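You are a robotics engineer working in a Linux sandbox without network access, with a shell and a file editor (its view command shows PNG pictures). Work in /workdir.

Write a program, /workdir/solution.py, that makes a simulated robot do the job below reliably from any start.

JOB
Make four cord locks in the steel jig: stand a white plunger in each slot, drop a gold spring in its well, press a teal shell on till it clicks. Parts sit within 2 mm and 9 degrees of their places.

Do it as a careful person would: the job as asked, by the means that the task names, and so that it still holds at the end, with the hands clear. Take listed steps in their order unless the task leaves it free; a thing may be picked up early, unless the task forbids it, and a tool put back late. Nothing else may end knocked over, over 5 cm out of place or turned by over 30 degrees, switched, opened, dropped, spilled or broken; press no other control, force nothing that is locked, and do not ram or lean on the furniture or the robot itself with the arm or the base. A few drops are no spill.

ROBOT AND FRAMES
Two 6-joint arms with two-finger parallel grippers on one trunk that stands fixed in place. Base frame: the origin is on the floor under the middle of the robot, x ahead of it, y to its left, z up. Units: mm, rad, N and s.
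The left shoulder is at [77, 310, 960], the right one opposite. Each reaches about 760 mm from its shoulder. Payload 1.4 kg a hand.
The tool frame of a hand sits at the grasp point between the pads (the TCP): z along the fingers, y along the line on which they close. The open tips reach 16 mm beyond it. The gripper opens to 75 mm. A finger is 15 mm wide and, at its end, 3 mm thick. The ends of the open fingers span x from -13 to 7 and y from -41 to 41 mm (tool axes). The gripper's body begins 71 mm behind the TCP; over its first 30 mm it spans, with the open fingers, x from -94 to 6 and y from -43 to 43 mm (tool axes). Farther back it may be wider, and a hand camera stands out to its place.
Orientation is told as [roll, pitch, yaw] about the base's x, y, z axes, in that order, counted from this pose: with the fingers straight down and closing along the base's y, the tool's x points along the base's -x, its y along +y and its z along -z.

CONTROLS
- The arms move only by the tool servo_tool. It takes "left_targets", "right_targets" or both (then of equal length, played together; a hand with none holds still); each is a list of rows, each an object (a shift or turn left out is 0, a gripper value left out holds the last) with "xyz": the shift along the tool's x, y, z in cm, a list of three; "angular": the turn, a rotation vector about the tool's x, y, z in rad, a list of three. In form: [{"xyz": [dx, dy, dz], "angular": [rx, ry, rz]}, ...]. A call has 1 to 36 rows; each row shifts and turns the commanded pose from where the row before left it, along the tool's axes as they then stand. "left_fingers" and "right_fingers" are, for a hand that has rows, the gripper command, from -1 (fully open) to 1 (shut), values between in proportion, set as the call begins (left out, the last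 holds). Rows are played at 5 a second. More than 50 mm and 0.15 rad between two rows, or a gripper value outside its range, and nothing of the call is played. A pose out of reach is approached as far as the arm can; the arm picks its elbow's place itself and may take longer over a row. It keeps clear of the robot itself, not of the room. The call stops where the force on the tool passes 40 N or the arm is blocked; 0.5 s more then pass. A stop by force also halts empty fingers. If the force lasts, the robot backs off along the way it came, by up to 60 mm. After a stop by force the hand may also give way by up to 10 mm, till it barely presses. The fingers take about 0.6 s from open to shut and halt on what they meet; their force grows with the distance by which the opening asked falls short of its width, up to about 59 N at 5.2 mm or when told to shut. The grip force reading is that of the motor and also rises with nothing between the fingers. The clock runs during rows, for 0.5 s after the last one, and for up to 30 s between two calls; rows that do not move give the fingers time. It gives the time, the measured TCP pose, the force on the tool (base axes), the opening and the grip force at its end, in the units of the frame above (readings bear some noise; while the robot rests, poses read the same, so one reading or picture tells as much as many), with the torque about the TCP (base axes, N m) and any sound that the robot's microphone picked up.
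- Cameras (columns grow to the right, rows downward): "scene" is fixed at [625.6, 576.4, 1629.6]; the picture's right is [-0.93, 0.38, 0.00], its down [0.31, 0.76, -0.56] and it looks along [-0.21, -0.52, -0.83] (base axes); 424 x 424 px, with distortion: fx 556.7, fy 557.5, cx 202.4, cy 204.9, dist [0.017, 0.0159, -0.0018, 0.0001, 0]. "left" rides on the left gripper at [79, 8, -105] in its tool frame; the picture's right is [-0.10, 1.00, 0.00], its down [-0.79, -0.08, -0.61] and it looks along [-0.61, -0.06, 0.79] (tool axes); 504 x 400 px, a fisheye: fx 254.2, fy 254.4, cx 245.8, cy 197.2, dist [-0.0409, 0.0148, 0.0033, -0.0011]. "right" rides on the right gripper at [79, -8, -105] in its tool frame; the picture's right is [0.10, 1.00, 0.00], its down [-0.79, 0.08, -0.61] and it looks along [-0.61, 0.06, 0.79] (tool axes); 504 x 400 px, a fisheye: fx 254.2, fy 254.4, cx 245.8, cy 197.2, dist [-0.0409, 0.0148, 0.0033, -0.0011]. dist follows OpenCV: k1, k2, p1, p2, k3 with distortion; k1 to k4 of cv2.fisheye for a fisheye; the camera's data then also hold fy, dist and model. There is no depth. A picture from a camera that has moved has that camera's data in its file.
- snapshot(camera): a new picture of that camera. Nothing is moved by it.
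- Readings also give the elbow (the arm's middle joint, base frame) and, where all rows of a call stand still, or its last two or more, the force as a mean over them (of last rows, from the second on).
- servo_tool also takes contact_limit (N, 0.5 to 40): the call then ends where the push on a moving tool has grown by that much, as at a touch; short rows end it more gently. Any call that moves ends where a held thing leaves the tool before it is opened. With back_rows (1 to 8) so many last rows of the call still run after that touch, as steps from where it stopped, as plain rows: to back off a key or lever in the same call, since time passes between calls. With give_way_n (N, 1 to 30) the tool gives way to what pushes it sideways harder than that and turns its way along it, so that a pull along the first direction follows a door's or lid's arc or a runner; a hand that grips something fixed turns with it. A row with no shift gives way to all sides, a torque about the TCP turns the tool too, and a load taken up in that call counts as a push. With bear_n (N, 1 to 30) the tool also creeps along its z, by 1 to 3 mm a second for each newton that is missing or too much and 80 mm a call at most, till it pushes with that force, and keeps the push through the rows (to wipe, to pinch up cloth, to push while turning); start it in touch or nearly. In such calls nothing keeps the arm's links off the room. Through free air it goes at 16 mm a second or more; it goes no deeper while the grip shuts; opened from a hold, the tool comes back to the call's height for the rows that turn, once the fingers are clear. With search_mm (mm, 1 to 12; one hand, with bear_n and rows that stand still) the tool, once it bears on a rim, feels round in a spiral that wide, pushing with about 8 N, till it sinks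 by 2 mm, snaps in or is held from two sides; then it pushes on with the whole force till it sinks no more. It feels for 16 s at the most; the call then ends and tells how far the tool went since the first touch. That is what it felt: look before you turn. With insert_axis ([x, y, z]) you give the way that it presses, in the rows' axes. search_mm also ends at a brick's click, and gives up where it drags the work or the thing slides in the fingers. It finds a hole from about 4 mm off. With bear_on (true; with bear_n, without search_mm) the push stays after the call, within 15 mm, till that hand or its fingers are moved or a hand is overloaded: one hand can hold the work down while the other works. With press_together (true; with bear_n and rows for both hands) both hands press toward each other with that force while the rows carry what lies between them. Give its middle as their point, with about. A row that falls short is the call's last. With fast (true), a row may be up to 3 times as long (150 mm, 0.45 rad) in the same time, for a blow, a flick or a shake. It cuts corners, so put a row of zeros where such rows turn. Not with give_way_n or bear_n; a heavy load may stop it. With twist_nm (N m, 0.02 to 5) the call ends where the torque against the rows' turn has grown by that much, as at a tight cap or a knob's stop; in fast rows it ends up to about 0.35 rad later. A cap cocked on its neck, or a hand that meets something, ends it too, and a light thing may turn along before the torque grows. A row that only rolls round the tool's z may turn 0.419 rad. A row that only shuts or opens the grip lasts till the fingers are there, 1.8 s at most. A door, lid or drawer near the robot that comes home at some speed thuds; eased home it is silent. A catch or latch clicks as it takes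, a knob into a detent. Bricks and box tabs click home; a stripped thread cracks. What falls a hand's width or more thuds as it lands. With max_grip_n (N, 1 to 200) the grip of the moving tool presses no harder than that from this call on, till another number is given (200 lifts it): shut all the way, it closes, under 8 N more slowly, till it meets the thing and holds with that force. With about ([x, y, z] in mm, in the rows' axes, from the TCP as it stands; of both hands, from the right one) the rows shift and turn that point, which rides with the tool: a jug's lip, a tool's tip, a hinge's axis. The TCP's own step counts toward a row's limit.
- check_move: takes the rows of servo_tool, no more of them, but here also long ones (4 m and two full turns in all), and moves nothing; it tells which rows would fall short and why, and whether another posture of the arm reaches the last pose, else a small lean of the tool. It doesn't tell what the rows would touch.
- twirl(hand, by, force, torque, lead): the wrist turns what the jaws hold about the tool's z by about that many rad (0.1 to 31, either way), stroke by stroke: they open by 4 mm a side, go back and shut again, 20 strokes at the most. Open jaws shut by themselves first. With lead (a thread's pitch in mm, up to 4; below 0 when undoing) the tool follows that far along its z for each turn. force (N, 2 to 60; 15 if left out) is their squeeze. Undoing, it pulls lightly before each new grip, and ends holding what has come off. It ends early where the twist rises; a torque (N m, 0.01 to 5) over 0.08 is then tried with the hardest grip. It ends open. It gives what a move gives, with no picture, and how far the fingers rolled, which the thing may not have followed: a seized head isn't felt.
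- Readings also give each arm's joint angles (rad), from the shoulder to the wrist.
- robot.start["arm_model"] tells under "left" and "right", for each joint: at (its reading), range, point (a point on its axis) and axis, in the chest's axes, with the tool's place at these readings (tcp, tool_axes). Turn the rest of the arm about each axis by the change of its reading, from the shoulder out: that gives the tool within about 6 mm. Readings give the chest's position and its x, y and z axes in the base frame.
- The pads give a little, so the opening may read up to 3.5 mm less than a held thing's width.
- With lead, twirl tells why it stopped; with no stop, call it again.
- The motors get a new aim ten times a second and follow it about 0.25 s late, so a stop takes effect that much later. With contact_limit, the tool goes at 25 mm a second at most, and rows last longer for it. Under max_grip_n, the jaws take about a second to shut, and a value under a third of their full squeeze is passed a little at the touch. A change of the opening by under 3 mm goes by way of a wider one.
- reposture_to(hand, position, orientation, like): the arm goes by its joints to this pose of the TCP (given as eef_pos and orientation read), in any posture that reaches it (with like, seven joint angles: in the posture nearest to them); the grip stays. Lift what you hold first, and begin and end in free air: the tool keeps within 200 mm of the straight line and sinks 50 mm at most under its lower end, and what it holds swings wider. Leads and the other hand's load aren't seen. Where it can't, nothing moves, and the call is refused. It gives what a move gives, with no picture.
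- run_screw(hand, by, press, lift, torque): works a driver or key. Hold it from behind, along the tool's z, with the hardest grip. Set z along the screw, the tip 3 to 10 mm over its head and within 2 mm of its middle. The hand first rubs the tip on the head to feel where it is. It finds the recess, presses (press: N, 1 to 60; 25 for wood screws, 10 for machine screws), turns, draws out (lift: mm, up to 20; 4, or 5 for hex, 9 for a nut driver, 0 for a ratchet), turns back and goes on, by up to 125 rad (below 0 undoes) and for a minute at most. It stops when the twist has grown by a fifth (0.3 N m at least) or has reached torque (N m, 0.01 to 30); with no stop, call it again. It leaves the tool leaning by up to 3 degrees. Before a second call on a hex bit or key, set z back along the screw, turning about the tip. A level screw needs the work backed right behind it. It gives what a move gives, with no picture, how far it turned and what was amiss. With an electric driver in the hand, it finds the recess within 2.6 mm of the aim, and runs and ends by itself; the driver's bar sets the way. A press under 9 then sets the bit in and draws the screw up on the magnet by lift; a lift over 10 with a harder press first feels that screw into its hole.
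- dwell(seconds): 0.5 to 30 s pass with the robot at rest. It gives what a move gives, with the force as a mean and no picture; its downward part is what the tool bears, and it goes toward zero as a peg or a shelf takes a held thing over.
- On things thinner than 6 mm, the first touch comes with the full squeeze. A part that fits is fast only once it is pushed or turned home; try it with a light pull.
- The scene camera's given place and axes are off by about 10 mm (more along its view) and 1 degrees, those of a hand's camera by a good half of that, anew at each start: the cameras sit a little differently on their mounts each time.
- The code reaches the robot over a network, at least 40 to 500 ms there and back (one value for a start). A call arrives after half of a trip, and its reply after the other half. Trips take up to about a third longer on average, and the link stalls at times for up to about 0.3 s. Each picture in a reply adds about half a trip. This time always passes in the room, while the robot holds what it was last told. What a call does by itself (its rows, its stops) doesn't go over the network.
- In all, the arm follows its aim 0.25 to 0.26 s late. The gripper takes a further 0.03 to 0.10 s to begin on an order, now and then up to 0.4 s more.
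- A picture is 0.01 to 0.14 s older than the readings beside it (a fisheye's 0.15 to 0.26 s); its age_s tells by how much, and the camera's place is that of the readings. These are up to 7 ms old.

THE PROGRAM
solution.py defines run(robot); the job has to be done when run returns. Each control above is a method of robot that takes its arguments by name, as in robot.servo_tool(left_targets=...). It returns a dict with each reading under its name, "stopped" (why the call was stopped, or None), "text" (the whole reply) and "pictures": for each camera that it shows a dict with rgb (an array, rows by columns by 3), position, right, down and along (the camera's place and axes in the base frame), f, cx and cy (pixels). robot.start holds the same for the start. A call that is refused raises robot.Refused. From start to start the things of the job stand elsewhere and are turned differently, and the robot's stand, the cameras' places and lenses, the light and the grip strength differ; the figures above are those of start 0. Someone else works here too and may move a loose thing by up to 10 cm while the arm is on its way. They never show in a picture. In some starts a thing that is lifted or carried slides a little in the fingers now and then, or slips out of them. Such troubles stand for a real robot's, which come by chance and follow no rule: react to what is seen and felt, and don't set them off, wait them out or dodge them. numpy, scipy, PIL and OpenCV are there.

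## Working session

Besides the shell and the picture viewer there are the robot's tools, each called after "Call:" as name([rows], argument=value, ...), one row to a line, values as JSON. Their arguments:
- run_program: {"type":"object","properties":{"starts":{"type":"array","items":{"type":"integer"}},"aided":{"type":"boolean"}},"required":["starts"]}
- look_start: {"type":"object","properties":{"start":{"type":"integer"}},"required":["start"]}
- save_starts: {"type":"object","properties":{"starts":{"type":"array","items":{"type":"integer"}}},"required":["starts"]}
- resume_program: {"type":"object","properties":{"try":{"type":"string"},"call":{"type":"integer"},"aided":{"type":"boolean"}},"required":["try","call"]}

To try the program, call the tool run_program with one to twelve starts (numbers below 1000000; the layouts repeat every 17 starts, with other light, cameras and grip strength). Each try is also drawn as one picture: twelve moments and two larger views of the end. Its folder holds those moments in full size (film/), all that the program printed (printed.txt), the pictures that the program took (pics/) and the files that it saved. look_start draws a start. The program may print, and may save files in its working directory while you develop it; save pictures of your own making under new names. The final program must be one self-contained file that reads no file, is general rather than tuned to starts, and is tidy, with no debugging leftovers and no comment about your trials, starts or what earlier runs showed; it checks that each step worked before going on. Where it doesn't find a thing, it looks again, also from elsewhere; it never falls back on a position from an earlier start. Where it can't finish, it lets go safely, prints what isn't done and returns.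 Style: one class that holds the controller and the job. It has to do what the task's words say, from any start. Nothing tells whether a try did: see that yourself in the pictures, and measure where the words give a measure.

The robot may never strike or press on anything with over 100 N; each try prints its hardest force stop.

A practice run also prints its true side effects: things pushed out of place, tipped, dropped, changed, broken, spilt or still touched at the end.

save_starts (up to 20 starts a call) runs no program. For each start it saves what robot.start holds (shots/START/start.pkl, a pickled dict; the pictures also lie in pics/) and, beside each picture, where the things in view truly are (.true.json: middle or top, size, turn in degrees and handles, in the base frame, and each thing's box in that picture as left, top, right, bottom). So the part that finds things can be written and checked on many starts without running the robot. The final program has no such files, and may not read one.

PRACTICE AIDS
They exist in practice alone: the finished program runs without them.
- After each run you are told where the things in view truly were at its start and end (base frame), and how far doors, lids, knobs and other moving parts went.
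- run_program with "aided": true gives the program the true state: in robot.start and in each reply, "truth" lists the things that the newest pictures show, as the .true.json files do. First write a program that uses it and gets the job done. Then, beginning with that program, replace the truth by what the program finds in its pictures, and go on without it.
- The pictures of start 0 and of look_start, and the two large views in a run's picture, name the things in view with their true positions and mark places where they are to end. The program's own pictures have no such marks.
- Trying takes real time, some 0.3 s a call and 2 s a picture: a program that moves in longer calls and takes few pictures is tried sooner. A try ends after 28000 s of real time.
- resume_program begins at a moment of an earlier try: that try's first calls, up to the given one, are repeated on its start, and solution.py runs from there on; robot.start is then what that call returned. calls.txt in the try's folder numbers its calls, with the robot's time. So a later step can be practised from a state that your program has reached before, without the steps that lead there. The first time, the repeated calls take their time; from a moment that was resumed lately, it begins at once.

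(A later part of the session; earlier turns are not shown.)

```bash
cd /workdir; cat src/h_steps.py
```

```text
    # ---------------------------------------------------------------- steps

    def survey(self):
        """Place the cameras relative to the fingers, and find all fixtures from several places."""
        starts = {hand: self.make_view(hand, self.robot.start["pictures"][hand]) for hand in HANDS}
        for hand in HANDS:
            self.make_room(hand)
            views = [starts[hand]]
            for x, y, z, heading in LOOKOUTS:
                self.go(hand, (np.array([x, y * SIDE[hand], z]), tool_axes(heading * SIDE[hand], TILT.easy)), opening=12.0)
                views.append(self.snap(hand))
            if not self.calibrate_fingers(views[:2]) and not self.calibrate_fingers(views[2:]):
                raise Setback(f"the {hand} camera does not show the fingers")
            for view in views:
                self.mask_gripper(view)
                self.overviews.append(self.measure(view))
        for hand in HANDS[::-1]:
            self.seek(hand, set(FIXTURES))
        if missing := set(FIXTURES) - self.found:
            raise Setback(f"fixtures not found: {', '.join(sorted(missing))}")
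        self.chart_clutter()

    def seek(self, hand, names):
        """Look over the table from further places, until these fixtures are found."""
        for x, y, z, heading in MORE_LOOKOUTS:
            if names <= self.found:
                return
            self.make_room(hand)
            self.go(hand, (np.array([x, y * SIDE[hand], z]), tool_axes(heading * SIDE[hand], 0.26)))
            self.overviews.append(self.look(hand))

    def travel(self, hand, true, opening=None):
        """Bring a hand over a pose, with the other one out of the way."""
        self.make_room(hand)
        self.rise(hand)
        self.go(hand, self.overhead(hand, true), opening=opening)

    def arrive(self, hand, name, target, opening=None):
        """Travel to over a pose at a fixture; find the fixture anew if it is not there any more."""
        for _ in range(2):
            self.travel(hand, target(), opening)
            if name in (view := self.study(hand, name)).matched:
                return
            self.found.discard(name)
            if not self.discover(view, name):
                self.seek(hand, {name})
            self.found.add(name)
        raise Setback(f"the {name} fixture is not where it was")

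    def pick(self, part, grip):
        """Take a part out of its pocket, or from where it has come to rest."""
        hand, name, loose = grip.hand, part.name, part.pocket is None
        observe = partial(self.look, hand) if loose else partial(self.watch, hand, name)

        def target(over=0.0):
            return raised(compose(self.pose_of(part), grip.pose), over)

        if loose:
            self.travel(hand, target(), grip.opening)
            observe()
        else:
            self.arrive(hand, name, target, grip.opening)
        self.go(hand, target(20.0))
        observe()
        self.approach(hand, partial(target, 3.0 * grip.low), observe)
        if np.linalg.norm(target(3.0 * grip.low)[0] - self.true_pose(hand)[0]) > 4.0:
            raise Setback(f"the {hand} hand does not get to a {name}")
        if grip.low:
            self.touch_down(hand)
        self.play(hand, [], opening=grip.span + 2.5)
        for _ in range(3):  # a hard grip on a flat part would wedge it in its pocket and jolt the holder
            self.play(hand, [], opening=0.0 if loose or name == "spring" else grip.span - 2.2, rest=3)
            if not self.reading["stopped"]:
                break
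        self.loosen(name, 0.5, 0.005)
        observe()
        position, axes = self.true_pose(hand)
        self.stray = self.pose_of(part)[0]
        if not loose:
            self.stock[name].remove(part.pocket)
        if not max(1.0, grip.span - 3.5) < self.reading[hand + "_opening"] < grip.span + 1.5:
            raise Setback(f"the fingers closed to {self.reading[hand + '_opening']} mm on a {name}")
        tilt = np.arctan2(-axes[2, 0], -axes[2, 2])
        own = tool_axes(0.0, tilt).T @ tool_axes(0.0, grip.tilt) @ grip.hold[1]
        foot = axes.T @ (self.stray - position) * [1, 0, 1] - (PARTS[name][2] / 2 - 0.3) * own[:, 2]
        self.stray, self.arms[hand].held = None, SimpleNamespace(name=name, grip=grip, tilt=tilt, pose=(foot, own))
        self.shift(hand, 15 * UP)
        self.play(hand, [], opening=0.0, rest=2)
        self.loosen(name, 0.7, 0.007)
        self.look(hand, None if loose else name)

    def foot(self, hand):
        """Where the held part's foot is."""
        return compose(self.true_pose(hand), self.arms[hand].held.pose)[0]

    def let_go(self, hand):
        """Open the fingers a little, and draw them off upward."""
        if self.arms[hand].held:
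            self.stray, self.arms[hand].held = self.foot(hand), None
        self.play(hand, [], opening=self.reading[hand + "_opening"] + 9, rest=3)
        self.shift(hand, 22 * UP)

    def set_down(self, hand, pose):
        """Set the held part on the table."""
        self.travel(hand, pose)
        self.look(hand)
        self.go(hand, raised(pose, 25.0))
        self.steer(hand, raised(pose, 6.0))
        self.touch_down(hand)
        self.let_go(hand)

    def fit_part(self, hand, slot, angle):
        """Bring the held part to a slot of the jig, and fit it there."""
        held = self.arms[hand].held
        name, start = held.name, ENTRY[held.name]

        def target(height, offset=(0.0, 0.0)):
            heading = self.yaw("jig") + angle
            axes = tool_axes(heading, held.tilt)
            return self.seat("jig", slot, height) + turn(heading * UP) @ np.r_[offset, 0] - axes @ held.pose[0], axes

        def sunk():
            return self.foot(hand)[2] - self.seat("jig", slot)[2]

        self.arrive(hand, "jig", partial(target, start))
        self.go(hand, target(start + 20))
        for offset in PECKS:
            self.watch(hand, "jig")
            self.approach(hand, partial(target, start, offset), partial(self.watch, hand, "jig"))
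            done = getattr(self, "fit_" + name)(hand, sunk)
            self.loosen("jig", 0.2, 0.002)
            if done and (name != "spring" or np.linalg.norm((self.foot(hand) - self.seat("jig", slot))[:2]) < 4.0):
                break
            self.shift(hand, (start + 14 - sunk() + self.lead(hand)) * UP)
        else:
            raise Impasse(f"a {name} does not go in at slot {slot + 1}")
        self.let_go(hand)
        if name in SEEN:
            seated = self.standing_trial(name, "jig", slot, SEATED[name])
            sight = self.evidence(self.look(hand, "jig"), name, seated[:3])
            score, trial = self.refine([sight], name, seated[None], [0.8, 0.8, 0.4, 0.03, 0.08, 0.03])
            if score < SEEN[name] or np.linalg.norm((trial - seated)[:2]) > 3.2:
                raise Setback(f"no {name} is seen at slot {slot + 1}")
        self.stray = None
        self.stages[slot] += 1

    def tamp(self, slot, trial):
        """Grip a shell that has fallen onto its plunger, which sets both upright, and press it home; true at a click."""
        self.chart_relief()
        ways = product(HANDS, (False, True), [tilt for tilt in TILTS if tilt >= TILT.easy])
        _, angle, hand, endwise, tilt = min((cost + tilt + 2 * endwise, angle, hand, endwise, tilt) for hand, endwise, tilt in ways
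                                            for cost, angle in [self.stance("shell", hand, endwise, tilt, slot)])
        span = PARTS["shell"][not endwise]
        height = max(trial[2] - self.seat("jig", slot, PARTS["shell"][2] / 2)[2], 1.0) + GRIP_HEIGHT["shell"][endwise]

        def target(over):
            return grip_pose(self.seat("jig", slot, height + over), self.yaw("jig") + angle, tilt)

        self.arrive(hand, "jig", partial(target, 0.0), span + (7.0 if endwise else 42.0))
        self.go(hand, target(25.0))
        self.watch(hand, "jig")
        self.approach(hand, partial(target, 0.0), partial(self.watch, hand, "jig"))
        for opening in np.linspace(self.reading[hand + "_opening"], span - 2.2, 2 if endwise else 7)[1:]:
            self.play(hand, [], opening=opening)
        self.play(hand, [], opening=0.0, rest=3)
        if slot not in self.latched and 1.0 < self.reading[hand + "_opening"] < span + 1.5:
            self.press(hand, 32.0, 20.0)
        self.relax(hand)
        self.let_go(hand)
        self.loosen("jig", 0.5, 0.005)
        return slot in self.latched

    def lead(self, hand):
        """How far the command lies under the tool."""
        return (self.read_pose(hand)[0] - self.arms[hand].command[0])[2]

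    def push(self, hand):
        return self.reading[hand + "_contact_force"][2]

    def press(self, hand, way, force, sway=np.inf):
        """Lower the command by this way at most, until the tool pushes with this force or sways aside; true at a click."""
        start = self.read_pose(hand)[0]
        while way > 0 and self.push(hand) < force and self.lead(hand) < force + 2:
            self.shift(hand, -min(way, 2.0) * UP, rest=0)
            way -= 2.0
            if self.clicked() or np.linalg.norm((self.read_pose(hand)[0] - start)[:2]) > sway:
                return self.clicked()
        return False

    def wiggle(self, hand, sink, radius):
        """Lower the command along a narrow helix."""
        position, axes = self.arms[hand].command
        parts = np.arange(1, 9) / 8
        circle = np.c_[np.cos(4 * np.pi * parts), np.sin(4 * np.pi * parts), 0 * parts] * radius * (parts < 1)[:, None]
        self.play(hand, [(position + offset - sink * part * UP, axes) for part, offset in zip(parts, circle)])

    def relax(self, hand):
        """Take the push off the tool."""
        self.shift(hand, max(0.0, self.lead(hand) - LAG) * UP)

    def touch_down(self, hand):
        """Lower the tool until it, or what it holds, rests lightly on what lies under it."""
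        self.press(hand, 18.0, 4.0)
        if self.push(hand) < 4.0 and self.lead(hand) < 6.0:
            raise Setback(f"the {hand} hand feels nothing under it")
        self.relax(hand)

    def fit_plunger(self, hand, sunk):
        """Lower a plunger into its slot until it stands on the bottom."""
        self.press(hand, 16.0, 5.0)
        for radius in (1.2, 2.2):
            if sunk() > SEATED["plunger"] + 1.2:
                self.wiggle(hand, 0.5, radius)
                self.press(hand, 8.0, 6.0)
        self.relax(hand)
        self.watch(hand, "jig")
        return sunk() < SEATED["plunger"] + 2.5

    def fit_spring(self, hand, sunk):
        """Lower a spring into the plunger's well, from where it drops the rest of the way."""
        depth = RELEASE["spring"]
        self.press(hand, sunk() - depth + 4.0 - self.lead(hand), 4.0)
        if sunk() > depth:
            self.wiggle(hand, 1.0, 1.5)
            self.press(hand, sunk() - depth + 4.0 - self.lead(hand), 4.0)
        self.watch(hand, "jig")
        return sunk() < depth

    def fit_shell(self, hand, sunk):
        """Slide a shell over plunger and spring, and press until it clicks."""
        clicked = self.press(hand, 30.0, 8.0, sway=5.0) or sunk() < 7.0 and self.press(hand, 14.0, 20.0, sway=4.0)
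        self.relax(hand)
        return clicked

    # ---------------------------------------------------------------- stray parts

    def outlook(self, hand, place, side):
        """The cost and the pose for looking at a place, this far round from the arm's own direction."""
        heading = heading_of(place - self.arms[hand].upright[0]) + side
        over, ways = np.r_[place[:2], self.state[TABLE_STATE] + 100], []
        for back, tilt in product((15, 60, 110, -25), (TILT.easy, 0.35, 0.53)):
            pose = over - back * turn(heading * UP)[:, 0], tool_axes(heading, tilt)
            ways.append((self.strain(hand, pose, MAX_OPENING) + abs(back - 15) / 100 + tilt, pose))
        return min(ways, key=lambda way: way[0])

    def inspect(self, name, slots, place, radius):
        """Look at a place from several sides; the score and the trial of the likeliest part there."""
        self.chart_relief()
        ways = {hand: [self.outlook(hand, place, side) for side in (-1.5, -0.5, 0.5, 1.5)] for hand in HANDS}
        hand, views = min(HANDS, key=lambda hand: sum(min(cost, 3.0) for cost, _ in ways[hand])), []
        for cost, pose in ways[hand]:
            if cost < 3.0:
                self.make_room(hand)
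                self.rise(hand)
                self.go(hand, pose, opening=70.0)
                views.append(self.look(hand))
        if len(views) < 2:
            return 0.0, None
        sights = [self.evidence(view, name, place) for view in views]
        seeds = [trial[:3] for _, _, trial in self.homes(name, slots) if np.linalg.norm((trial[:3] - place)[:2]) < radius]
        return self.locate(sights, name, seeds + self.candidates(sights, name, place, radius))

    def find(self, name, slots):
        """The trial of the stray part; it is sought where it was last, then farther and farther from there.

        A faint likeness will do in a pocket or slot, and for the first few grasps also where the part was lost.
        """
        ring = [self.stray + 150 * turn(sixth * np.pi / 3 * UP)[:, 0] for sixth in range(6)]
        for place in [self.stray, *ring, *(self.fixture_pose(fixture)[0] for fixture in FIXTURES)]:
            score, trial = self.inspect(name, slots, place, 100.0)
            if score > 0.8 * LIKENESS[name] and np.linalg.norm((trial[:3] - place)[:2]) > 40:
                score, trial = self.inspect(name, slots, trial[:3], 20.0)
            if score > LIKENESS[name] or score > 0.6 * LIKENESS[name] and (
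                    self.home_of(name, slots, trial) or self.setbacks < 4 and np.linalg.norm((trial[:3] - self.stray)[:2]) < 35):
                self.stray = trial[:3]
                return trial
        self.stray = None
        raise Setback(f"a {name} is lost")

    def home_of(self, name, slots, trial):
        """The fixture and the pocket or slot in which a found part stands, if any."""
        for fixture, index, home in self.homes(name, slots):
            offset, axes = relative(trial_pose(trial), trial_pose(home))
            if name == "spring":  # too little of it shows over a plunger to tell how it stands
                upright = fixture == "jig" or abs(axes[2, 2]) > 0.9
            else:
                upright = (abs(axes[2, 2]) if fixture == "jig" else axes[2, 2]) > 0.9 and abs(axes[0, 0]) > 0.93
            if upright and np.linalg.norm(offset[:2]) < 3 + PARTS[name][1] / 4 and abs(offset[2]) < 6.0:
                return fixture, index
            if (name, fixture) == ("shell", "jig") and min(abs(axes[2, 2]) + 0.2, abs(axes[0, 0])) > 0.9 and np.all(
                    np.abs(offset - 8.5 * UP) < [5.0, 14.0, 4.5]):  # it hangs cocked on the plunger
                return fixture, index
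        return None

    def adopt(self, name, trial, fixture, index):
        """Book the stray part in its pocket or slot; false for a shell that does not go home there."""
        if fixture != "jig":
            self.stock[name].append(index)
        elif name != "shell" or index in self.latched or self.tamp(index, trial):
            self.stages[index] += 1
        else:
            return False
        self.stray = None
        return True

    def free_hands(self):
        """After a setback, set aside what a hand still holds, and draw the hands off."""
        for hand, arm in self.arms.items():
            if arm.held:
                self.rise(hand)
                self.chart_relief()
                pose = self.detour(arm.held.name, [arm.held.grip], lambda pose: 0.0)[2]
                if pose is None:
                    self.press(hand, TRAVEL + 20, 4.0)
                    self.let_go(hand)
                else:
                    self.set_down(hand, pose)
            elif self.true_pose(hand)[0][2] < self.state[TABLE_STATE] + TRAVEL / 2:
                self.let_go(hand)

    # ---------------------------------------------------------------- the job

    def advance(self, name, slots):
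        """Fit one more part of a kind, or bring it a step nearer to that."""
        parts = [SimpleNamespace(name=name, pocket=pocket) for pocket in self.stock[name]]
        if self.stray is not None:
            trial = self.find(name, slots)
            if (home := self.home_of(name, slots, trial)) and self.adopt(name, trial, *home):
                return
            parts.insert(0, SimpleNamespace(name=name, pocket=None, trial=self.settle(name, trial)))
        part, grip, slot, goal = self.plan(parts, slots)
        self.pick(part, grip)
        if slot is None:
            self.set_down(grip.hand, goal)
        else:
            self.fit_part(grip.hand, slot, goal)

    def complete(self, stage, name):
        """Fit a part of this kind at every slot that is ready for it."""
        steps = 0
        while (slots := [slot for slot in range(4) if self.stages[slot] == stage]) and (
                self.stock[name] or self.stray is not None or any(arm.held for arm in self.arms.values())):
            try:
                if self.setbacks:
                    self.free_hands()
                self.advance(name, slots)
            except Setback as setback:
                print(f"Setback: {setback}.")
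                self.setbacks += 1
                steps += setback.steps
            else:
                steps += 1
            if self.stages.count(stage) < len(slots):
                steps = self.setbacks = 0
            elif steps >= PATIENCE:
                self.free_hands()
                if self.stray is None and self.stock[name]:
                    self.stock[name].pop()
                self.stray, steps = None, 0

    def run(self):
        try:
            self.survey()
            for stage, name in enumerate(PARTS):
                self.complete(stage, name)
        except Exception as error:  # whatever it is, the hands must still let go and draw off
            print(f"Giving up: {error}.")
        for step in (self.free_hands, *(partial(self.park, hand) for hand in HANDS)):
            with suppress(Setback):
                step()
        for slot, stage in enumerate(self.stages):
            if stage < len(PARTS):
                print(f"Not done: slot {slot + 1} lacks its {', '.join(list(PARTS)[stage:])}.")
        if min(self.stages) == len(PARTS):
            print("All four cord locks are made.")


def run(robot):
    CordLockJob(robot).run()
```

```bash
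cd /workdir; cat src/c_vision.py src/d_filter.py src/f_motion.py
```

```text
    # ---------------------------------------------------------------- pictures

    def make_view(self, hand, picture):
        read = self.read_pose(hand)
        view = SimpleNamespace(
            hand=hand, image=np.asarray(picture["rgb"], np.float32), read=read, posture=self.posture(hand, read),
            opening=self.reading[hand + "_opening"], focal=np.array([picture["f"], picture["fy"]]),
            centre=np.array([picture["cx"], picture["cy"]]), dist=np.array(picture["dist"]), matched=set())
        self.mask_gripper(view)
        return view

    @staticmethod
    def project(view, camera, points):
        """Fisheye pixels of points, for a camera pose in the same frame."""
        local = (points - camera[0]) @ camera[1]
        radius = np.hypot(local[..., 0], local[..., 1]) + 1e-9
        angle = np.arctan2(radius, local[..., 2])
        angle = angle * np.polyval(np.r_[view.dist[::-1], 1.0], angle ** 2)
        return local[..., :2] * (angle / radius)[..., None] * view.focal + view.centre

    @staticmethod
    def rays(view, camera, pixels):
        plane = (np.asarray(pixels, float) - view.centre) / view.focal
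        radius = np.linalg.norm(plane, axis=-1, keepdims=True) + 1e-9
        angle = radius
        for _ in range(6):
            angle = radius / np.polyval(np.r_[view.dist[::-1], 1.0], angle ** 2)
        return np.concatenate([plane / radius * np.sin(angle), np.cos(angle)], -1) @ camera[1].T

    def fill_hull(self, mask, view, camera, points, value=0, margin=0):
        hull = cv2.convexHull(np.round(self.project(view, camera, np.array(points)) * 8).astype(np.int32))
        cv2.fillConvexPoly(mask, hull, value, shift=3)
        if margin:
            cv2.polylines(mask, [hull], True, value, 2 * margin + 1, shift=3)

    def mask_gripper(self, view):
        """Mark the pixels that show the room, not the gripper or the lens's rim."""
        view.free = np.zeros(view.image.shape[:2], np.uint8)
        cv2.circle(view.free, tuple(int(c) for c in view.centre), 262, 1, -1)
        view.free[[0, 1, -2, -1]] = view.free[:, [0, 1, -2, -1]] = 0
        camera = self.arms[view.hand].mount
        for sign in (-1, 1):
            for levels in ((TIP, -13.0), (-13.0, -55.0)):
                corners = [(x, sign * (view.opening / 2 + y), z) for z in levels for x in (7.0, finger_back(z))
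                           for y in (0.0, finger_thickness(z))]
                self.fill_hull(view.free, view, camera, corners, margin=3)
        wide = max(50.0, view.opening / 2 + 26)
        body = [(x, y, z) for x in (8.0, -90.0) for y in np.linspace(-wide, wide, 7) for z in (-54.0, -150.0)]
        self.fill_hull(view.free, view, camera, body, margin=3)
        if held := self.arms[view.hand].held:
            corners = np.mgrid[-0.5:1, -0.5:1, 0:2].reshape(3, -1).T * PARTS[held.name][:3]
            self.fill_hull(view.free, view, camera, held.pose[0] + corners @ held.pose[1].T, margin=3)

    @staticmethod
    def is_free(mask, pixels):
        columns, rows = np.moveaxis(np.round(pixels).astype(int), -1, 0)
        return mask[np.clip(rows, 0, mask.shape[0] - 1), np.clip(columns, 0, mask.shape[1] - 1)] > 0

    def find_edges(self, view, camera, edges, reach):
        """For each edge point, the strongest colour step within reach pixels across the edge."""
        points, tangents, normals = edges
        pixels = self.project(view, camera, points)
        along = unit(self.project(view, camera, points + 0.1 * tangents) - pixels)
        across = along[:, ::-1] * [1, -1]
        across *= np.sign(((self.project(view, camera, points + 0.1 * normals) - pixels) * across).sum(1))[:, None]
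        offsets = np.arange(-reach - 2, reach + 2.01, 0.25)
        line = pixels[:, None] + offsets[:, None] * across[:, None]
        profile = np.mean([sample(view.image, line + a * along[:, None]) for a in (-1.5, -0.5, 0.5, 1.5)], 0)
        slope = 4 * np.linalg.norm(ndimage.gaussian_filter1d(profile, 2.4, axis=1, order=1, mode="nearest"), axis=2)
        peaks = (slope >= np.roll(slope, 1, 1)) & (slope > np.roll(slope, -1, 1)) & (np.abs(offsets) <= reach)
        best = np.argmax(peaks * np.sqrt(slope) * np.exp(-0.5 * (offsets / reach) ** 2), 1)
        rows, index = np.arange(len(best)), np.clip(best, 1, len(offsets) - 2)
        before, peak, after = (slope[rows, index + k] for k in (-1, 0, 1))
        offset = offsets[index] + 0.125 * (before - after) / np.minimum(before - 2 * peak + after, -1e-6)
        return pixels + np.where(best > 0, offset, 0)[:, None] * across, across, np.where(best > 0, peak, 0.0)

    def calibrate_fingers(self, views):
        """Place a hand's camera relative to its fingertips, from pictures at different openings."""
        arm = self.arms[views[0].hand]
        levels = np.r_[np.arange(12.0, -11, -2), np.arange(-17.0, -48, -4)]
        models = []
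        for view in views:
            points, tangents, normals = [], [], []
            for sign in (-1, 1):
                for z in levels:
                    points.append((7.0, sign * (view.opening / 2 + finger_thickness(z)), z))
                    tangents.append((0.0, sign * (finger_thickness(z + 1) - finger_thickness(z)), 1.0))
                    normals.append((0.0, sign, 0.0))
                points += [(5.5, sign * (view.opening / 2 + 0.9), TIP)] * 3
                tangents += [(0.0, 1.0, 0.0)] * 3
                normals += [(1.0, 0.0, 1.0)] * 3
            models.append([np.array(part, float) for part in (points, tangents, normals)])

        def mount(change):
            return turn(change[3:]) @ (arm.mount[0] + change[:3]), turn(change[3:]) @ arm.mount[1]

        steps = np.arange(-15.0, 15.1, 1.0)
        shifts = np.stack(np.meshgrid(steps, steps, steps[::2]), -1).reshape(-1, 3) @ arm.mount[1].T
        score = -np.linalg.norm(shifts, axis=1) * 0.002
        for view, (points, tangents, _) in zip(views, models):
            along = self.project(view, arm.mount, points + tangents) - self.project(view, arm.mount, points)
            angle = 2 * np.arctan2(along[:, 0], -along[:, 1])
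            field = sample(edge_field(view.image, 1.0), self.project(view, arm.mount, points - shifts[:, None]))
            score = score + (field[..., 0] * np.cos(angle) + field[..., 1] * np.sin(angle)).mean(1) / len(views)
        change, prior = np.r_[shifts[np.argmax(score)], 0, 0, 0], np.diag(1 / np.repeat([8.0, 0.008], 3) ** 2)
        for reach in (4, 3, 2, 2):
            marks = [self.find_edges(view, mount(change), model, reach) for view, model in zip(views, models)]
            strength = np.concatenate([np.minimum(mark[2] / 15, 1) ** 2 for mark in marks])

            def misses(value):
                return np.concatenate([((self.project(view, mount(value), model[0]) - mark[0]) * mark[1]).sum(1)
                                       for view, model, mark in zip(views, models, marks)])

            for _ in range(3):
                miss = misses(change)
                slopes = np.stack([(misses(change + h) - miss) / h.sum() for h in np.diag([.01] * 3 + [1e-4] * 3)], 1)
                weighted = slopes.T * strength / (1 + (miss / (reach / 4)) ** 2) ** 2 / 0.5 ** 2
                change = change - np.linalg.solve(weighted @ slopes + prior, weighted @ miss + prior @ change)
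        if np.mean((np.abs(misses(change)) < 0.8) & (strength > 0.1)) < 0.55:
            return False
        arm.mount = mount(change)
        for view in views:
            self.mask_gripper(view)
        return True

    # ---------------------------------------------------------------- filter

    def drift(self, view):
        """Forget the part of the arm's error that holds only near the last look."""
        arm, index = self.arms[view.hand], ARM_STATE[view.hand][16:]
        way = distance(view.read, arm.last_view.read) if arm.last_view else np.inf
        keep = 0.9 * np.exp(-way / 80)
        load = max(2.5 if way < 5 and not arm.last_view.matched else 1.0, abs(self.push(view.hand)) / 4)
        self.state[index] *= keep
        self.spread[index] *= keep
        self.spread[:, index] *= keep
        self.spread[index, index] += (load ** 2 - keep ** 2) * ARM_SPREAD[16:] ** 2
        view.followed = arm.last_view.matched or arm.last_view.followed if way < 110 else set()
        arm.last_view = view

    def camera_on(self, view, name, state):
        """The camera's pose in a fixture's frame."""
        return relative(self.camera_at(view.hand, view.posture, state), self.fixture_pose(name, state))

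    def standing(self, name):
        """The parts that stand in a fixture: their kinds, and their lower and upper corners in its frame."""
        if name == "jig":
            items = [(kind, slot, SEATED[kind]) for slot in range(4) for kind in list(PARTS)[:self.stages[slot]]]
        else:
            items = [(name, pocket, -PARTS[name][3]) for pocket in self.stock[name]]
        return [(kind, np.r_[FIXTURES[name][3][index], foot] + BOX * np.add(PARTS[kind][:3], [3, 3, 0]))
                for kind, index, foot in items]

    def visible_edges(self, view, name, camera):
        """The points on a fixture's edges that the camera can see; the outer ones stand against the table."""
        length, width, height, seats = FIXTURES[name]
        points, tangents, normals = outline(length, width)
        face = view.focal[0] * height * ((camera[0] - points) * normals).sum(1) / ((camera[0] - points) ** 2).sum(1)
        thin = (face > 0.3) & (face < 5) & (name != "jig")
        top, foot = ~thin, thin | (face >= 5)
        parts = [(points[top], tangents[top], normals[top]), (points[foot] - height * UP, tangents[foot], normals[foot])]
        if name == "jig":
            points, tangents, normals = outline(*SLOT, step=2.0)
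            for rim in (points + np.r_[seat, 0] for seat in seats):
                near = (unit(camera[0] - rim) * normals).sum(1) > 0.3
                parts.append((rim[near], tangents[near], normals[near]))
        edges = [np.concatenate([part[k] for part in parts]) for k in range(3)]
        kind = np.concatenate([np.full(len(part[0]), min(k, 2)) for k, part in enumerate(parts)])
        outer = kind == 1
        outer[:top.sum()] = face[top] < 5
        sides = np.c_[edges[2][:, :2] > 0, edges[2][:, :2] < 0]
        biases = np.hstack([np.c_[kind == k, sides * (kind == k)[:, None]] * np.repeat(EDGE_BIAS[k], [1, 4]) for k in range(3)])
        sight = camera[0] - edges[0]
        away = np.linalg.norm(sight, axis=1)
        shown = self.is_free(view.free, self.project(view, camera, edges[0])) & (away < SIGHT)
        for _, corners in self.standing(name):
            enter, leave = np.sort((corners[:, None] - edges[0]) / (sight + 1e-9), 0)
            shown &= np.maximum(enter.max(1), 0) > leave.min(1)
        return SimpleNamespace(model=[part[shown] for part in edges], kind=kind[shown], outer=outer[shown],
                               nearness=np.minimum(1, 200 / away[shown]) ** 2, biases=biases[shown],
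                               size=np.maximum(1, 200 / away[shown]).sum())

    def fit(self, view, name, guess, followed):
        """How well a fixture's edges match a picture, and the filter's state and spread that follow from them.

        Few edges will do for a fixture that has been followed from picture to picture.
        """
        index = np.r_[ARM_STATE[view.hand], FIXTURE_STATE[name], TABLE_STATE]
        state = self.state.copy()
        if guess is not None:
            state[index[-4:]] = guess

        def twist(value):
            position, axes = relative(self.camera_on(view, name, value), base)
            return np.r_[position, turn_of(axes)]

        def misses(value):
            camera = base[0] + base[1] @ value[:3], base[1] @ turn(value[3:6])
            return ((self.project(view, camera, edges.model[0]) - marks) * across).sum(1) + biases @ value[6:]

        for reach in (7, 5, 3, 2, 3):
            base = self.camera_on(view, name, state)
            edges = self.visible_edges(view, name, base)
            weight, biases = np.array(EDGE_WEIGHT)[edges.kind] * edges.nearness, edges.biases
            if len(weight) < 16 or edges.size < 30 and not followed:
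                return 0.0, None
            marks, across, strength = self.find_edges(view, base, edges.model, reach)
            value = np.zeros(6 + biases.shape[1])
            one, lift = np.eye(len(value)), np.zeros((len(value), len(state)))
            lift[:6, index] = np.stack([twist(state + 1e-4 * h) for h in np.eye(len(state))[index]], 1) / 1e-4
            expected, spread = lift @ (self.state - state), lift @ self.spread @ lift.T
            spread[6:, 6:] = one[6:, 6:]
            for scale in (reach / 2, reach / 4, reach / 6):
                miss = misses(value)
                slopes = np.c_[np.stack([misses(value + h) - miss for h in 1e-4 * one[:6]], 1) / 1e-4, biases]
                weighted = slopes.T * weight * np.minimum(strength / 8, 1) ** 2 / (1 + (miss / scale) ** 2) ** 2 / 0.6 ** 2
                information = weighted @ slopes
                pull = np.linalg.solve(one + information @ spread, weighted @ (slopes @ (value - expected) - miss))
                value = expected + spread @ pull
            state = self.state + self.spread @ lift.T @ pull
        hits = (np.abs(misses(value)) < np.where(edges.kind == 1, 2.6, 1.5)) & (strength > np.where(edges.outer, 5.0, 2.5))
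        counts = edges.nearness * [np.where(edges.outer, 1.0, np.where(hits, 0.7, 0.2)), np.where(edges.kind == 1, 0.3, 1.0)]
        ends, credit = edges.model[2][:, 0] != 0, 2.0 * followed
        match = np.min([((counts * hits) @ side + credit) / (counts @ side + credit + 0.3) for side in (ends, ~ends)], 0).max()
        surprise = np.sqrt(pull @ spread @ pull)
        gain = self.spread @ lift.T
        after = self.spread - gain @ np.linalg.solve(one + information @ spread, information) @ gain.T
        return match - 0.1 * max(0.0, surprise - 4), (state, (after + after.T) / 2)

    def accept(self, fit, needed):
        if fit[0] >= needed:
            self.state, self.spread = fit[1]
        return fit[0] >= needed

    # ---------------------------------------------------------------- motion

    def play(self, hand, poses, opening=None, rest=1, **options):
        """Lead a hand through read poses, then let it rest."""
        arm, rows = self.arms[hand], []
        for before, after in zip([arm.command] + poses, poses):
            shift, axes = relative(after, before)
            rows.append({"xyz": (shift / 10).tolist(), "angular": turn_of(axes).tolist()})
        options[hand + "_targets"] = rows + [{"xyz": [0.0, 0.0, 0.0]}] * rest
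        if opening is not None:
            options[hand + "_fingers"] = float(np.clip(1 - 2 * opening / MAX_OPENING, -1, 1))
        try:
            self.reading = self.robot.servo_tool(**options)
        except self.robot.Refused as refusal:
            raise Setback(f"a move of the {hand} arm was refused: {refusal}") from refusal
        if self.clicked():
            tips = compose(self.true_pose(hand), (GRIP, np.eye(3)))[0]
            self.latched.add(min(range(4), key=lambda slot: np.linalg.norm(self.seat("jig", slot) - tips)))
        arm.command = poses[-1] if poses else arm.command
        if self.reading["stopped"] or distance(arm.command, self.read_pose(hand)) > 35:
            arm.command = self.read_pose(hand)
        empty = opening is None and self.reading[hand + "_opening"] < 1.0
        if arm.held and (empty or "left the tool" in str(self.reading["stopped"])):
            self.stray, arm.held = self.foot(hand), None
            raise Setback(f"a part slipped out of the {hand} hand")
        if self.reading["stopped"] and poses:
            raise Setback(f"the {hand} arm was stopped: {self.reading['stopped']}")

    def clicked(self):
        """Whether a shell was heard to latch during the last move."""
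        return "snap" in str(self.reading.get("heard"))

    def route(self, hand, goal, step=40.0):
        """Read poses from the last command to a goal: straight if near, else by the joints; a long way ends slowly."""
        arm, start = self.arms[hand], self.arms[hand].command
        first, last = self.solve(hand, start)[0], self.solve(hand, goal)[0]
        swing, shift = turn_of(start[1].T @ goal[1]), goal[0] - start[0]
        parts = np.linspace(0, 1, 2 + int(distance(start, goal) / min(step / 6, 2.5)))
        poses = [(start[0] + shift * part, start[1] @ turn(swing * part)) for part in parts]
        if np.abs(last - first).max() > 0.3 and (np.linalg.norm(shift[:2]) > 30 or np.linalg.norm(swing) > 0.3):
            for k in range(1, len(parts) - 1):
                position, axes = self.chain(arm, first + (last - first) * parts[k])[0]
                intrusion = max(0.0, TRUNK.high - (position[0] + gripper_shape(0.0) @ axes[0]).min())
                berth = intrusion * min(1.0, 10 * parts[k], 10 - 10 * parts[k])  # swing wide of the robot's trunk
                poses[k] = np.array([position[0] + berth, position[1], poses[k][0][2]]), axes
        bends = np.abs(np.diff([self.solve(hand, pose)[0] for pose in poses], axis=0)).max(1)
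        effort = np.cumsum([max(np.linalg.norm(a[0] - b[0]) / step, np.linalg.norm(turn_of(a[1].T @ b[1])) / 0.11, bend / 0.13)
                            for a, b, bend in zip(poses, poses[1:], bends)])
        marks = np.linspace(0, effort[-1], int(effort[-1]) + 2)[1:]
        if distance(start, goal) > 25 and step > 10:
            marks = np.r_[marks[:-1], effort[-1] - np.array([0.4, 0.12, 0.0]) * marks[0]]
        return [poses[1 + min(np.searchsorted(effort, mark), len(effort) - 1)] for mark in marks]

    def go(self, hand, true, step=40.0, rest=2, **options):
        """Move to a true pose."""
        goal = self.read_for(hand, true)
        if self.solve(hand, goal)[1] < -0.03:
            raise Setback(f"a pose is out of the {hand} arm's reach")
        poses = self.route(hand, goal, step)
        while len(poses) > 32:
            self.play(hand, poses[:24], rest=0)
            poses = poses[24:]
        self.play(hand, poses, rest=rest, **options)
        if distance(goal, self.read_pose(hand)) > 60:
            raise Setback(f"the {hand} arm stops short of its goal")
        if rest:  # the robot tacitly cuts a command short that would bring the arm too near to itself
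            arm, position = self.arms[hand], self.read_pose(hand)[0]
            arm.command = position + np.clip(arm.command[0] - position, [-3.0, -3.0, -LAG], [3.0, 3.0, -LAG]), arm.command[1]

    def shift(self, hand, vector, step=5.0, **options):
        """Shift a hand's command along a straight line."""
        position, axes = self.arms[hand].command
        count = int(np.linalg.norm(vector) / step) + 1
        self.play(hand, [(position + vector * k / count, axes) for k in range(1, count + 1)], **options)

    def steer(self, hand, true):
        """Shift the command by what the tool lacks of a true pose."""
        if self.push(hand) > 12:
            raise Setback(f"something is in the {hand} hand's way")
        goal = self.read_for(hand, true)
        position = self.arms[hand].command[0] + goal[0] - self.read_pose(hand)[0]
        self.play(hand, self.route(hand, (position, goal[1]), 5.0), rest=0)

    def lower(self, hand, true):
        """Sink to a true pose in short steps. The wrist takes out the sideways miss, as it sticks less than the arm."""
        arm = self.arms[hand]
        for _ in range(10):
            miss = np.clip(true[0] - self.true_pose(hand)[0], -2.5, 2.5)
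            if miss[2] > -0.6 or self.push(hand) > 6:
                return
            _, axes, points = self.chain(arm, self.solve(hand, arm.command)[0])
            slopes = np.cross(axes[3:5], arm.command[0] - points[3:5])
            bends = 0.8 * np.linalg.solve(slopes.T[:2], miss[:2])
            position = arm.command[0] + bends @ slopes + miss[2] * UP
            self.play(hand, [(position, turn(bends @ axes[3:5]) @ arm.command[1])], rest=0)

    def approach(self, hand, target, observe):
        """Come down onto a pose that moves with what is observed on the way."""
        self.steer(hand, raised(target(), 11.0))
        self.lower(hand, raised(target(), 5.0))
        observe()
        self.lower(hand, target())

    def study(self, hand, name):
        """Look at a fixture, and once more after a rest if the picture does not match."""
        if name not in (view := self.look(hand, name)).matched:
            self.play(hand, [], rest=5)
            view = self.look(hand, name)
        return view

    def watch(self, hand, name):
        if name not in self.study(hand, name).matched:
            raise Setback(f"the {name} fixture is not where it was")

    def overhead(self, hand, true):
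        """The pose at travelling height over a true pose, drawn in as far as the reach requires."""
        position = np.r_[true[0][:2], self.state[TABLE_STATE] + TRAVEL]
        inward = unit((self.arms[hand].upright[0] - position) * [1, 1, 0])
        for _ in range(30):
            angles, margin = self.solve(hand, self.read_for(hand, (position, true[1])))
            if angles[2] > ELBOW.travel and margin > -0.02:
                break
            position = position + 3 * inward
        return position, true[1]

    def rise(self, hand):
        """Leave a fixture upward."""
        if self.true_pose(hand)[0][2] < self.state[TABLE_STATE] + TRAVEL - 15:
            self.shift(hand, 25 * UP, step=13.0, rest=0)
            self.go(hand, self.overhead(hand, self.true_pose(hand)), rest=0)

    def park(self, hand):
        home = np.array([260.0, 460.0 * SIDE[hand], 980.0]), tool_axes(0.0)
        if distance(home, self.true_pose(hand)) > 80:
            self.rise(hand)
            self.go(hand, home, rest=0)

    def make_room(self, hand):
        for other in HANDS:
            if other != hand:
                self.park(other)
```

```bash
cd /workdir; cat src/g_plan.py; cat rp.py; cat build.sh mk.sh; ls runs/029_start1020 | head; nproc
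```

```text
    # ---------------------------------------------------------------- planning

    def yaw(self, name):
        return self.state[FIXTURE_STATE[name]][2]

    def pose_of(self, part):
        """A part's middle and axes; one in a pocket goes with its holder."""
        if part.pocket is None:
            return trial_pose(part.trial)
        return trial_pose(self.standing_trial(part.name, part.name, part.pocket, -PARTS[part.name][3]))

    def strain(self, hand, pose, opening):
        """How awkward a true pose is; infinite where it is out of reach or a known thing is in the way."""
        if self.solve(hand, pose)[1] < -0.45 or self.overlap(pose, opening) > 1:
            return np.inf
        read, points = self.read_for(hand, pose), pose[0] + gripper_shape(opening) @ pose[1].T
        (angles, margin), heights = self.solve(hand, read), points[:, 2] - self.state[TABLE_STATE]
        margin = min(margin, self.solve(hand, raised(read, 30.0))[1])
        if margin < 0 or np.any((points + read[0] - pose[0])[:, 0] < np.where(heights < TRUNK.step, TRUNK.low, TRUNK.high)):
            return np.inf
        intrusion = (self.charted(self.clutter, points) - heights - 1).max()
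        cost = 2 * max(0.0, 0.1 - margin) + 2 * max(0.0, ELBOW.good - angles[2]) ** 2 + 0.02 * abs(angles[5])
        return cost + (10 + intrusion / 4 if intrusion > 0 else 0.0)

    def stance(self, name, hand, endwise, tilt, slot):
        """The cost and the heading, told from the jig's yaw, of the best way to hold a part in a slot."""
        point, opening = self.seat("jig", slot, RELEASE[name] + GRIP_HEIGHT[name][endwise]), PARTS[name][not endwise] + 4
        turns = np.arange(8) * np.pi / 4 if name == "spring" else np.array([0.0, np.pi]) + endwise * np.pi / 2
        return min((self.strain(hand, grip_pose(point, self.yaw("jig") + angle, tilt), opening), angle) for angle in turns)

    def grips(self, name, pose, leeways=LEEWAYS[:1]):
        """The ways to take a part with this pose, each with its cost and the tilt that would stand the part upright."""
        (centre, axes), height, grips = pose, PARTS[name][2], []
        sides = [turn(angle * UP)[:, 1] for angle in np.arange(0, 2 * np.pi, np.pi / (4 if name == "spring" else 2))]
        for closing, (room, shift), tilt in product(sides + [UP, -UP], leeways, TILTS):
            if abs(axes[2] @ closing) > 0.4:
                continue
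            heading, span = heading_of(axes @ closing) - np.pi / 2, PARTS[name][np.argmax(np.abs(closing))]
            ahead, own = turn(heading * UP)[:, 0], axes
            if name == "spring" and ahead @ axes[:, 2] < -0.7:  # either end may be its head
                own = axes * [1, -1, -1]
            lean = 0.0 if closing[2] else np.arctan2(ahead @ own[:, 2], own[2, 2])
            endwise = name != "spring" and bool(abs(closing[0]) > 0.9)
            level = centre[2] + extent(name, axes[2]) - height + GRIP_HEIGHT[name][endwise] - abs(shift)
            tool = grip_pose(np.r_[(centre + (10 - height / 2) * own[:, 2] + shift * ahead)[:2], level], heading, tilt)
            lift = self.overlap(tool, span + room)
            tool = raised(tool, lift)
            edge = np.linspace([-6, 0, TIP], [7, 0, TIP], 14) @ tool[1].T + tool[0] - centre
            lowest = edge[:, 2].min()
            edge = edge[edge[:, 2] < max(lowest + 1.5, abs(axes[2, 2]) * height / 2 - 4.5)]
            if lift > 0.5 and lowest > -1.2 or np.abs(edge @ ahead).min() > 0.6 * extent(name, ahead @ axes) + 0.3:
                continue
            cost = 2 * (tilt - TILT.easy) ** 2 + 0.3 * endwise + abs(closing[2]) + 0.1 * (leeways[0][0] - room + abs(shift))
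            grips += [SimpleNamespace(
                hand=hand, endwise=endwise, tilt=tilt, upright=tilt + lean, span=span, opening=span + room, low=lift > 0.5,
                direct=axes[2, 2] > 0.9999 and tilt >= TILT.easy and not shift,
                hold=relative((centre, own), tool), pose=relative(tool, pose),
                cost=cost + self.strain(hand, tool, span + room) + self.random.uniform(0, 0.3 * self.setbacks))
                for hand in HANDS]
        return [grip for grip in grips if grip.cost < np.inf]

    def erecting(self, name, pose):
        """The cost of gripping a lying part so that it can be stood upright, even if it lies a little askew."""
        heads = [pose[1][:, 2], -pose[1][:, 2]][:1 + (name == "spring")]
        return min(max(self.strain(hand, grip_pose(np.r_[pose[0][:2], self.state[TABLE_STATE] + 7.5], heading_of(head) + skew,
                                                   TILT.least), PARTS[name][0] + 11) for skew in (-0.12, 0.12))
                   for hand in HANDS for head in heads)

    def detour(self, name, grips, onward):
        """The cost, the grip and the tool's pose of a good way to set a part on the table, for gripping it anew.

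        The part is stood upright where that can be done; else it is laid flat so that the next grip can do so,
        or at least brought into the open.
        """
        spots, found = self.free_spots(), []
        ways = [(grip, tilt, (tool_axes(0.0, tilt) @ grip.hold[1])[2]) for grip in grips
                for tilt in {grip.tilt, np.clip(grip.upright, TILT.least, TILT.most)}]
        stood = [way for way in ways if way[2][2] > 0.995]
        laid = [way for way in ways if (np.hypot(*way[2][:2]) if name == "spring" else abs(way[2][1])) > 0.6]
        moved = [way for way in ways if way[2][2] <= 0.995 and way[1] == way[0].tilt]
        for some, rate in ((stood, onward), (laid, partial(self.erecting, name)), (moved, lambda pose: 20.0)):
            costs, rated = np.array([grip.cost + 3 * min(abs(up[2]), 1 - up[2]) for grip, _, up in some]), 0
            for attempt in range(3000 if some and len(spots) else 0):
                index = np.argmin(costs + self.random.exponential(0.3 + attempt / 500, len(costs)) * 10)
                (grip, tilt, _), spot = some[index], self.random.choice(spots)
                tool_turn = tool_axes(self.random.uniform(-np.pi, np.pi), tilt)
                offset, axes = compose((0.0, tool_turn), grip.hold)
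                centre = spot + extent(name, axes[2]) * UP
                tool = raised((centre - offset, tool_turn), min(5.0, self.overlap((centre - offset, tool_turn), grip.opening)))
                cost = costs[index] + self.strain(grip.hand, tool, grip.opening)
                rated += cost < np.inf
                if cost < np.inf and (cost := cost + rate((centre, axes))) < np.inf:
                    found.append((cost, grip, tool))
                if len(found) >= 12 or rated >= 250:
                    break
            if found:
                break
        return min(found, key=lambda way: way[0], default=(np.inf, None, None))

    def plan(self, parts, slots):
        """The part to take next and its grip; then its slot and the heading there, or else a pose on the table.

        Parts are paired with slots so that the remaining pairs stay feasible. A stray part comes first.
        """
        name, stance = parts[0].name, cache(partial(self.stance, parts[0].name))

        def direct(grips, slot):
            ways = [(grip, *stance(grip.hand, grip.endwise, grip.tilt, slot)) for grip in grips if grip.direct]
            return min(((grip.cost + cost, grip, angle) for grip, cost, angle in ways),
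                       key=lambda way: way[0], default=(np.inf, None, None))

        def onward(pose):
            return direct(self.grips(name, (pose[0], turn(heading_of(pose[1][:, 0]) * UP))), slot)[0]

        self.chart_relief()
        grips = [self.grips(name, self.pose_of(part), LEEWAYS if part.pocket is None else LEEWAYS[:1])
                 for part in parts[:len(slots)]]
        ways = [{slot: direct(some, slot) for slot in slots} for some in grips]
        order = min(permutations(slots, len(ways)),
                    key=lambda order: sum(min(way[slot][0], 3.0) ** 2 for way, slot in zip(ways, order)))
        hardest = np.argsort([-way[slot][0] for way, slot in zip(ways, order)])
        for index in [0] if parts[0].pocket is None else hardest:
            cost, grip, angle = ways[index][slot := order[index]]
            if cost > REGRIP and (other := self.detour(name, grips[index], onward))[0] + REGRIP < cost:
                return parts[index], other[1], None, other[2]
            if cost < np.inf:
                return parts[index], grip, slot, angle
        raise Impasse(f"no way is found to bring a {name} to the jig")

from off import *
import os
class Replay:
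    def __init__(s,run,cls=CordLockJob):
        s.dir='runs/'+run; n=run.split('start')[1]
        s.start=pickle.load(open(f'shots/{n}/start.pkl','rb')) if os.path.exists(f'shots/{n}/start.pkl') else pickle.load(open(s.dir+'/log.pkl','rb'))[0][2]
        s.J=cls(SimpleNamespace(start=s.start)); s.nominal={h:s.J.arms[h].mount for h in HANDS}
        s.files=sorted((f for f in glob.glob(s.dir+'/pics/*.png') if int(f.split('/')[-1].split('_')[0])),key=lambda f:int(f.split('/')[-1].split('_')[0]))
    def view(s,k,opening=12.0):
        f=s.files[k]; hand='left' if 'left' in f.split('/')[-1] else 'right'; p=json.load(open(f[:-4]+'.json')); p['rgb']=cv2.imread(f)[...,::-1]
        C=Rotation.from_matrix(np.array([p[k] for k in ('right','down','along')]).T).as_matrix(); A=C@s.nominal[hand][1].T
        r=dict(s.J.reading); r[hand+'_eef_pos']=np.array(p['position'])-A@s.nominal[hand][0]; r[hand+'_orientation']=Rotation.from_matrix(A@FINGERS_DOWN).as_euler('xyz'); r[hand+'_opening']=opening
        s.J.reading=r; v=s.J.make_view(hand,p); v.n=f.split('/')[-1][:-4]; return v
    def survey(s,say=True):
        J=s.J; starts={h:J.make_view(h,s.start['pictures'][h]) for h in HANDS}
        for i,h in enumerate(HANDS):
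            starts[h].n='start'+h; views=[starts[h]]+[s.view(4*i+k) for k in range(4)]
            ok=J.calibrate_fingers(views[:2]) or J.calibrate_fingers(views[2:])
            if say: print('calib',ok,J.arms[h].mount[0]-s.nominal[h][0])
            for v in views:
                J.mask_gripper(v); J.overviews.append(J.measure(v))
                if say: s.say(v)
    def say(s,v):
        J=s.J; print(v.n,sorted(v.matched),' '.join(f"{n[:3]}{J.state[FIXTURE_STATE[n]][:2].round()}{np.degrees(J.yaw(n)):.0f}" for n in sorted(J.found)),f'z{J.state[-1]:.1f}',' '.join(f"{n[:3]}:"+','.join(f'{a:.2f}/{b:.1f}' for a,b in m[:2]) for n,m in v.seen.items()))
if __name__=='__main__':
    class D(CordLockJob):
        def stocked(s,view,name,index,state):
            r=CordLockJob.stocked(s,view,name,index,state)
            if name!='spring': print('     stocked',name,index,state[FIXTURE_STATE[name]].round(1),r)
            return r
    R=Replay(sys.argv[1],D); R.survey()
cd /workdir; cat src/[a-y]_*.py > final.py
python3 - <<'P'
s=open('final.py').read()
a='matched=set())'; assert s.count(a)==1; s=s.replace(a,'matched=set(), seen={})')
a='        gain = self.spread @ lift.T\n'; assert s.count(a)==1
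s=s.replace(a,'        view.seen.setdefault(name, []).append((match, surprise)); view.raw = edges, misses(value), strength, surprise\n'+a)
open('job.py','w').write(s)
P
cd /workdir; sh build.sh; cat job.py dev.py $1 > solution.py; python3 -c "import ast;ast.parse(open('solution.py').read())"; python3 -m pyflakes job.py 2>/dev/null
calls.txt
film
film.png
pics
printed.txt
solution.py
2
```

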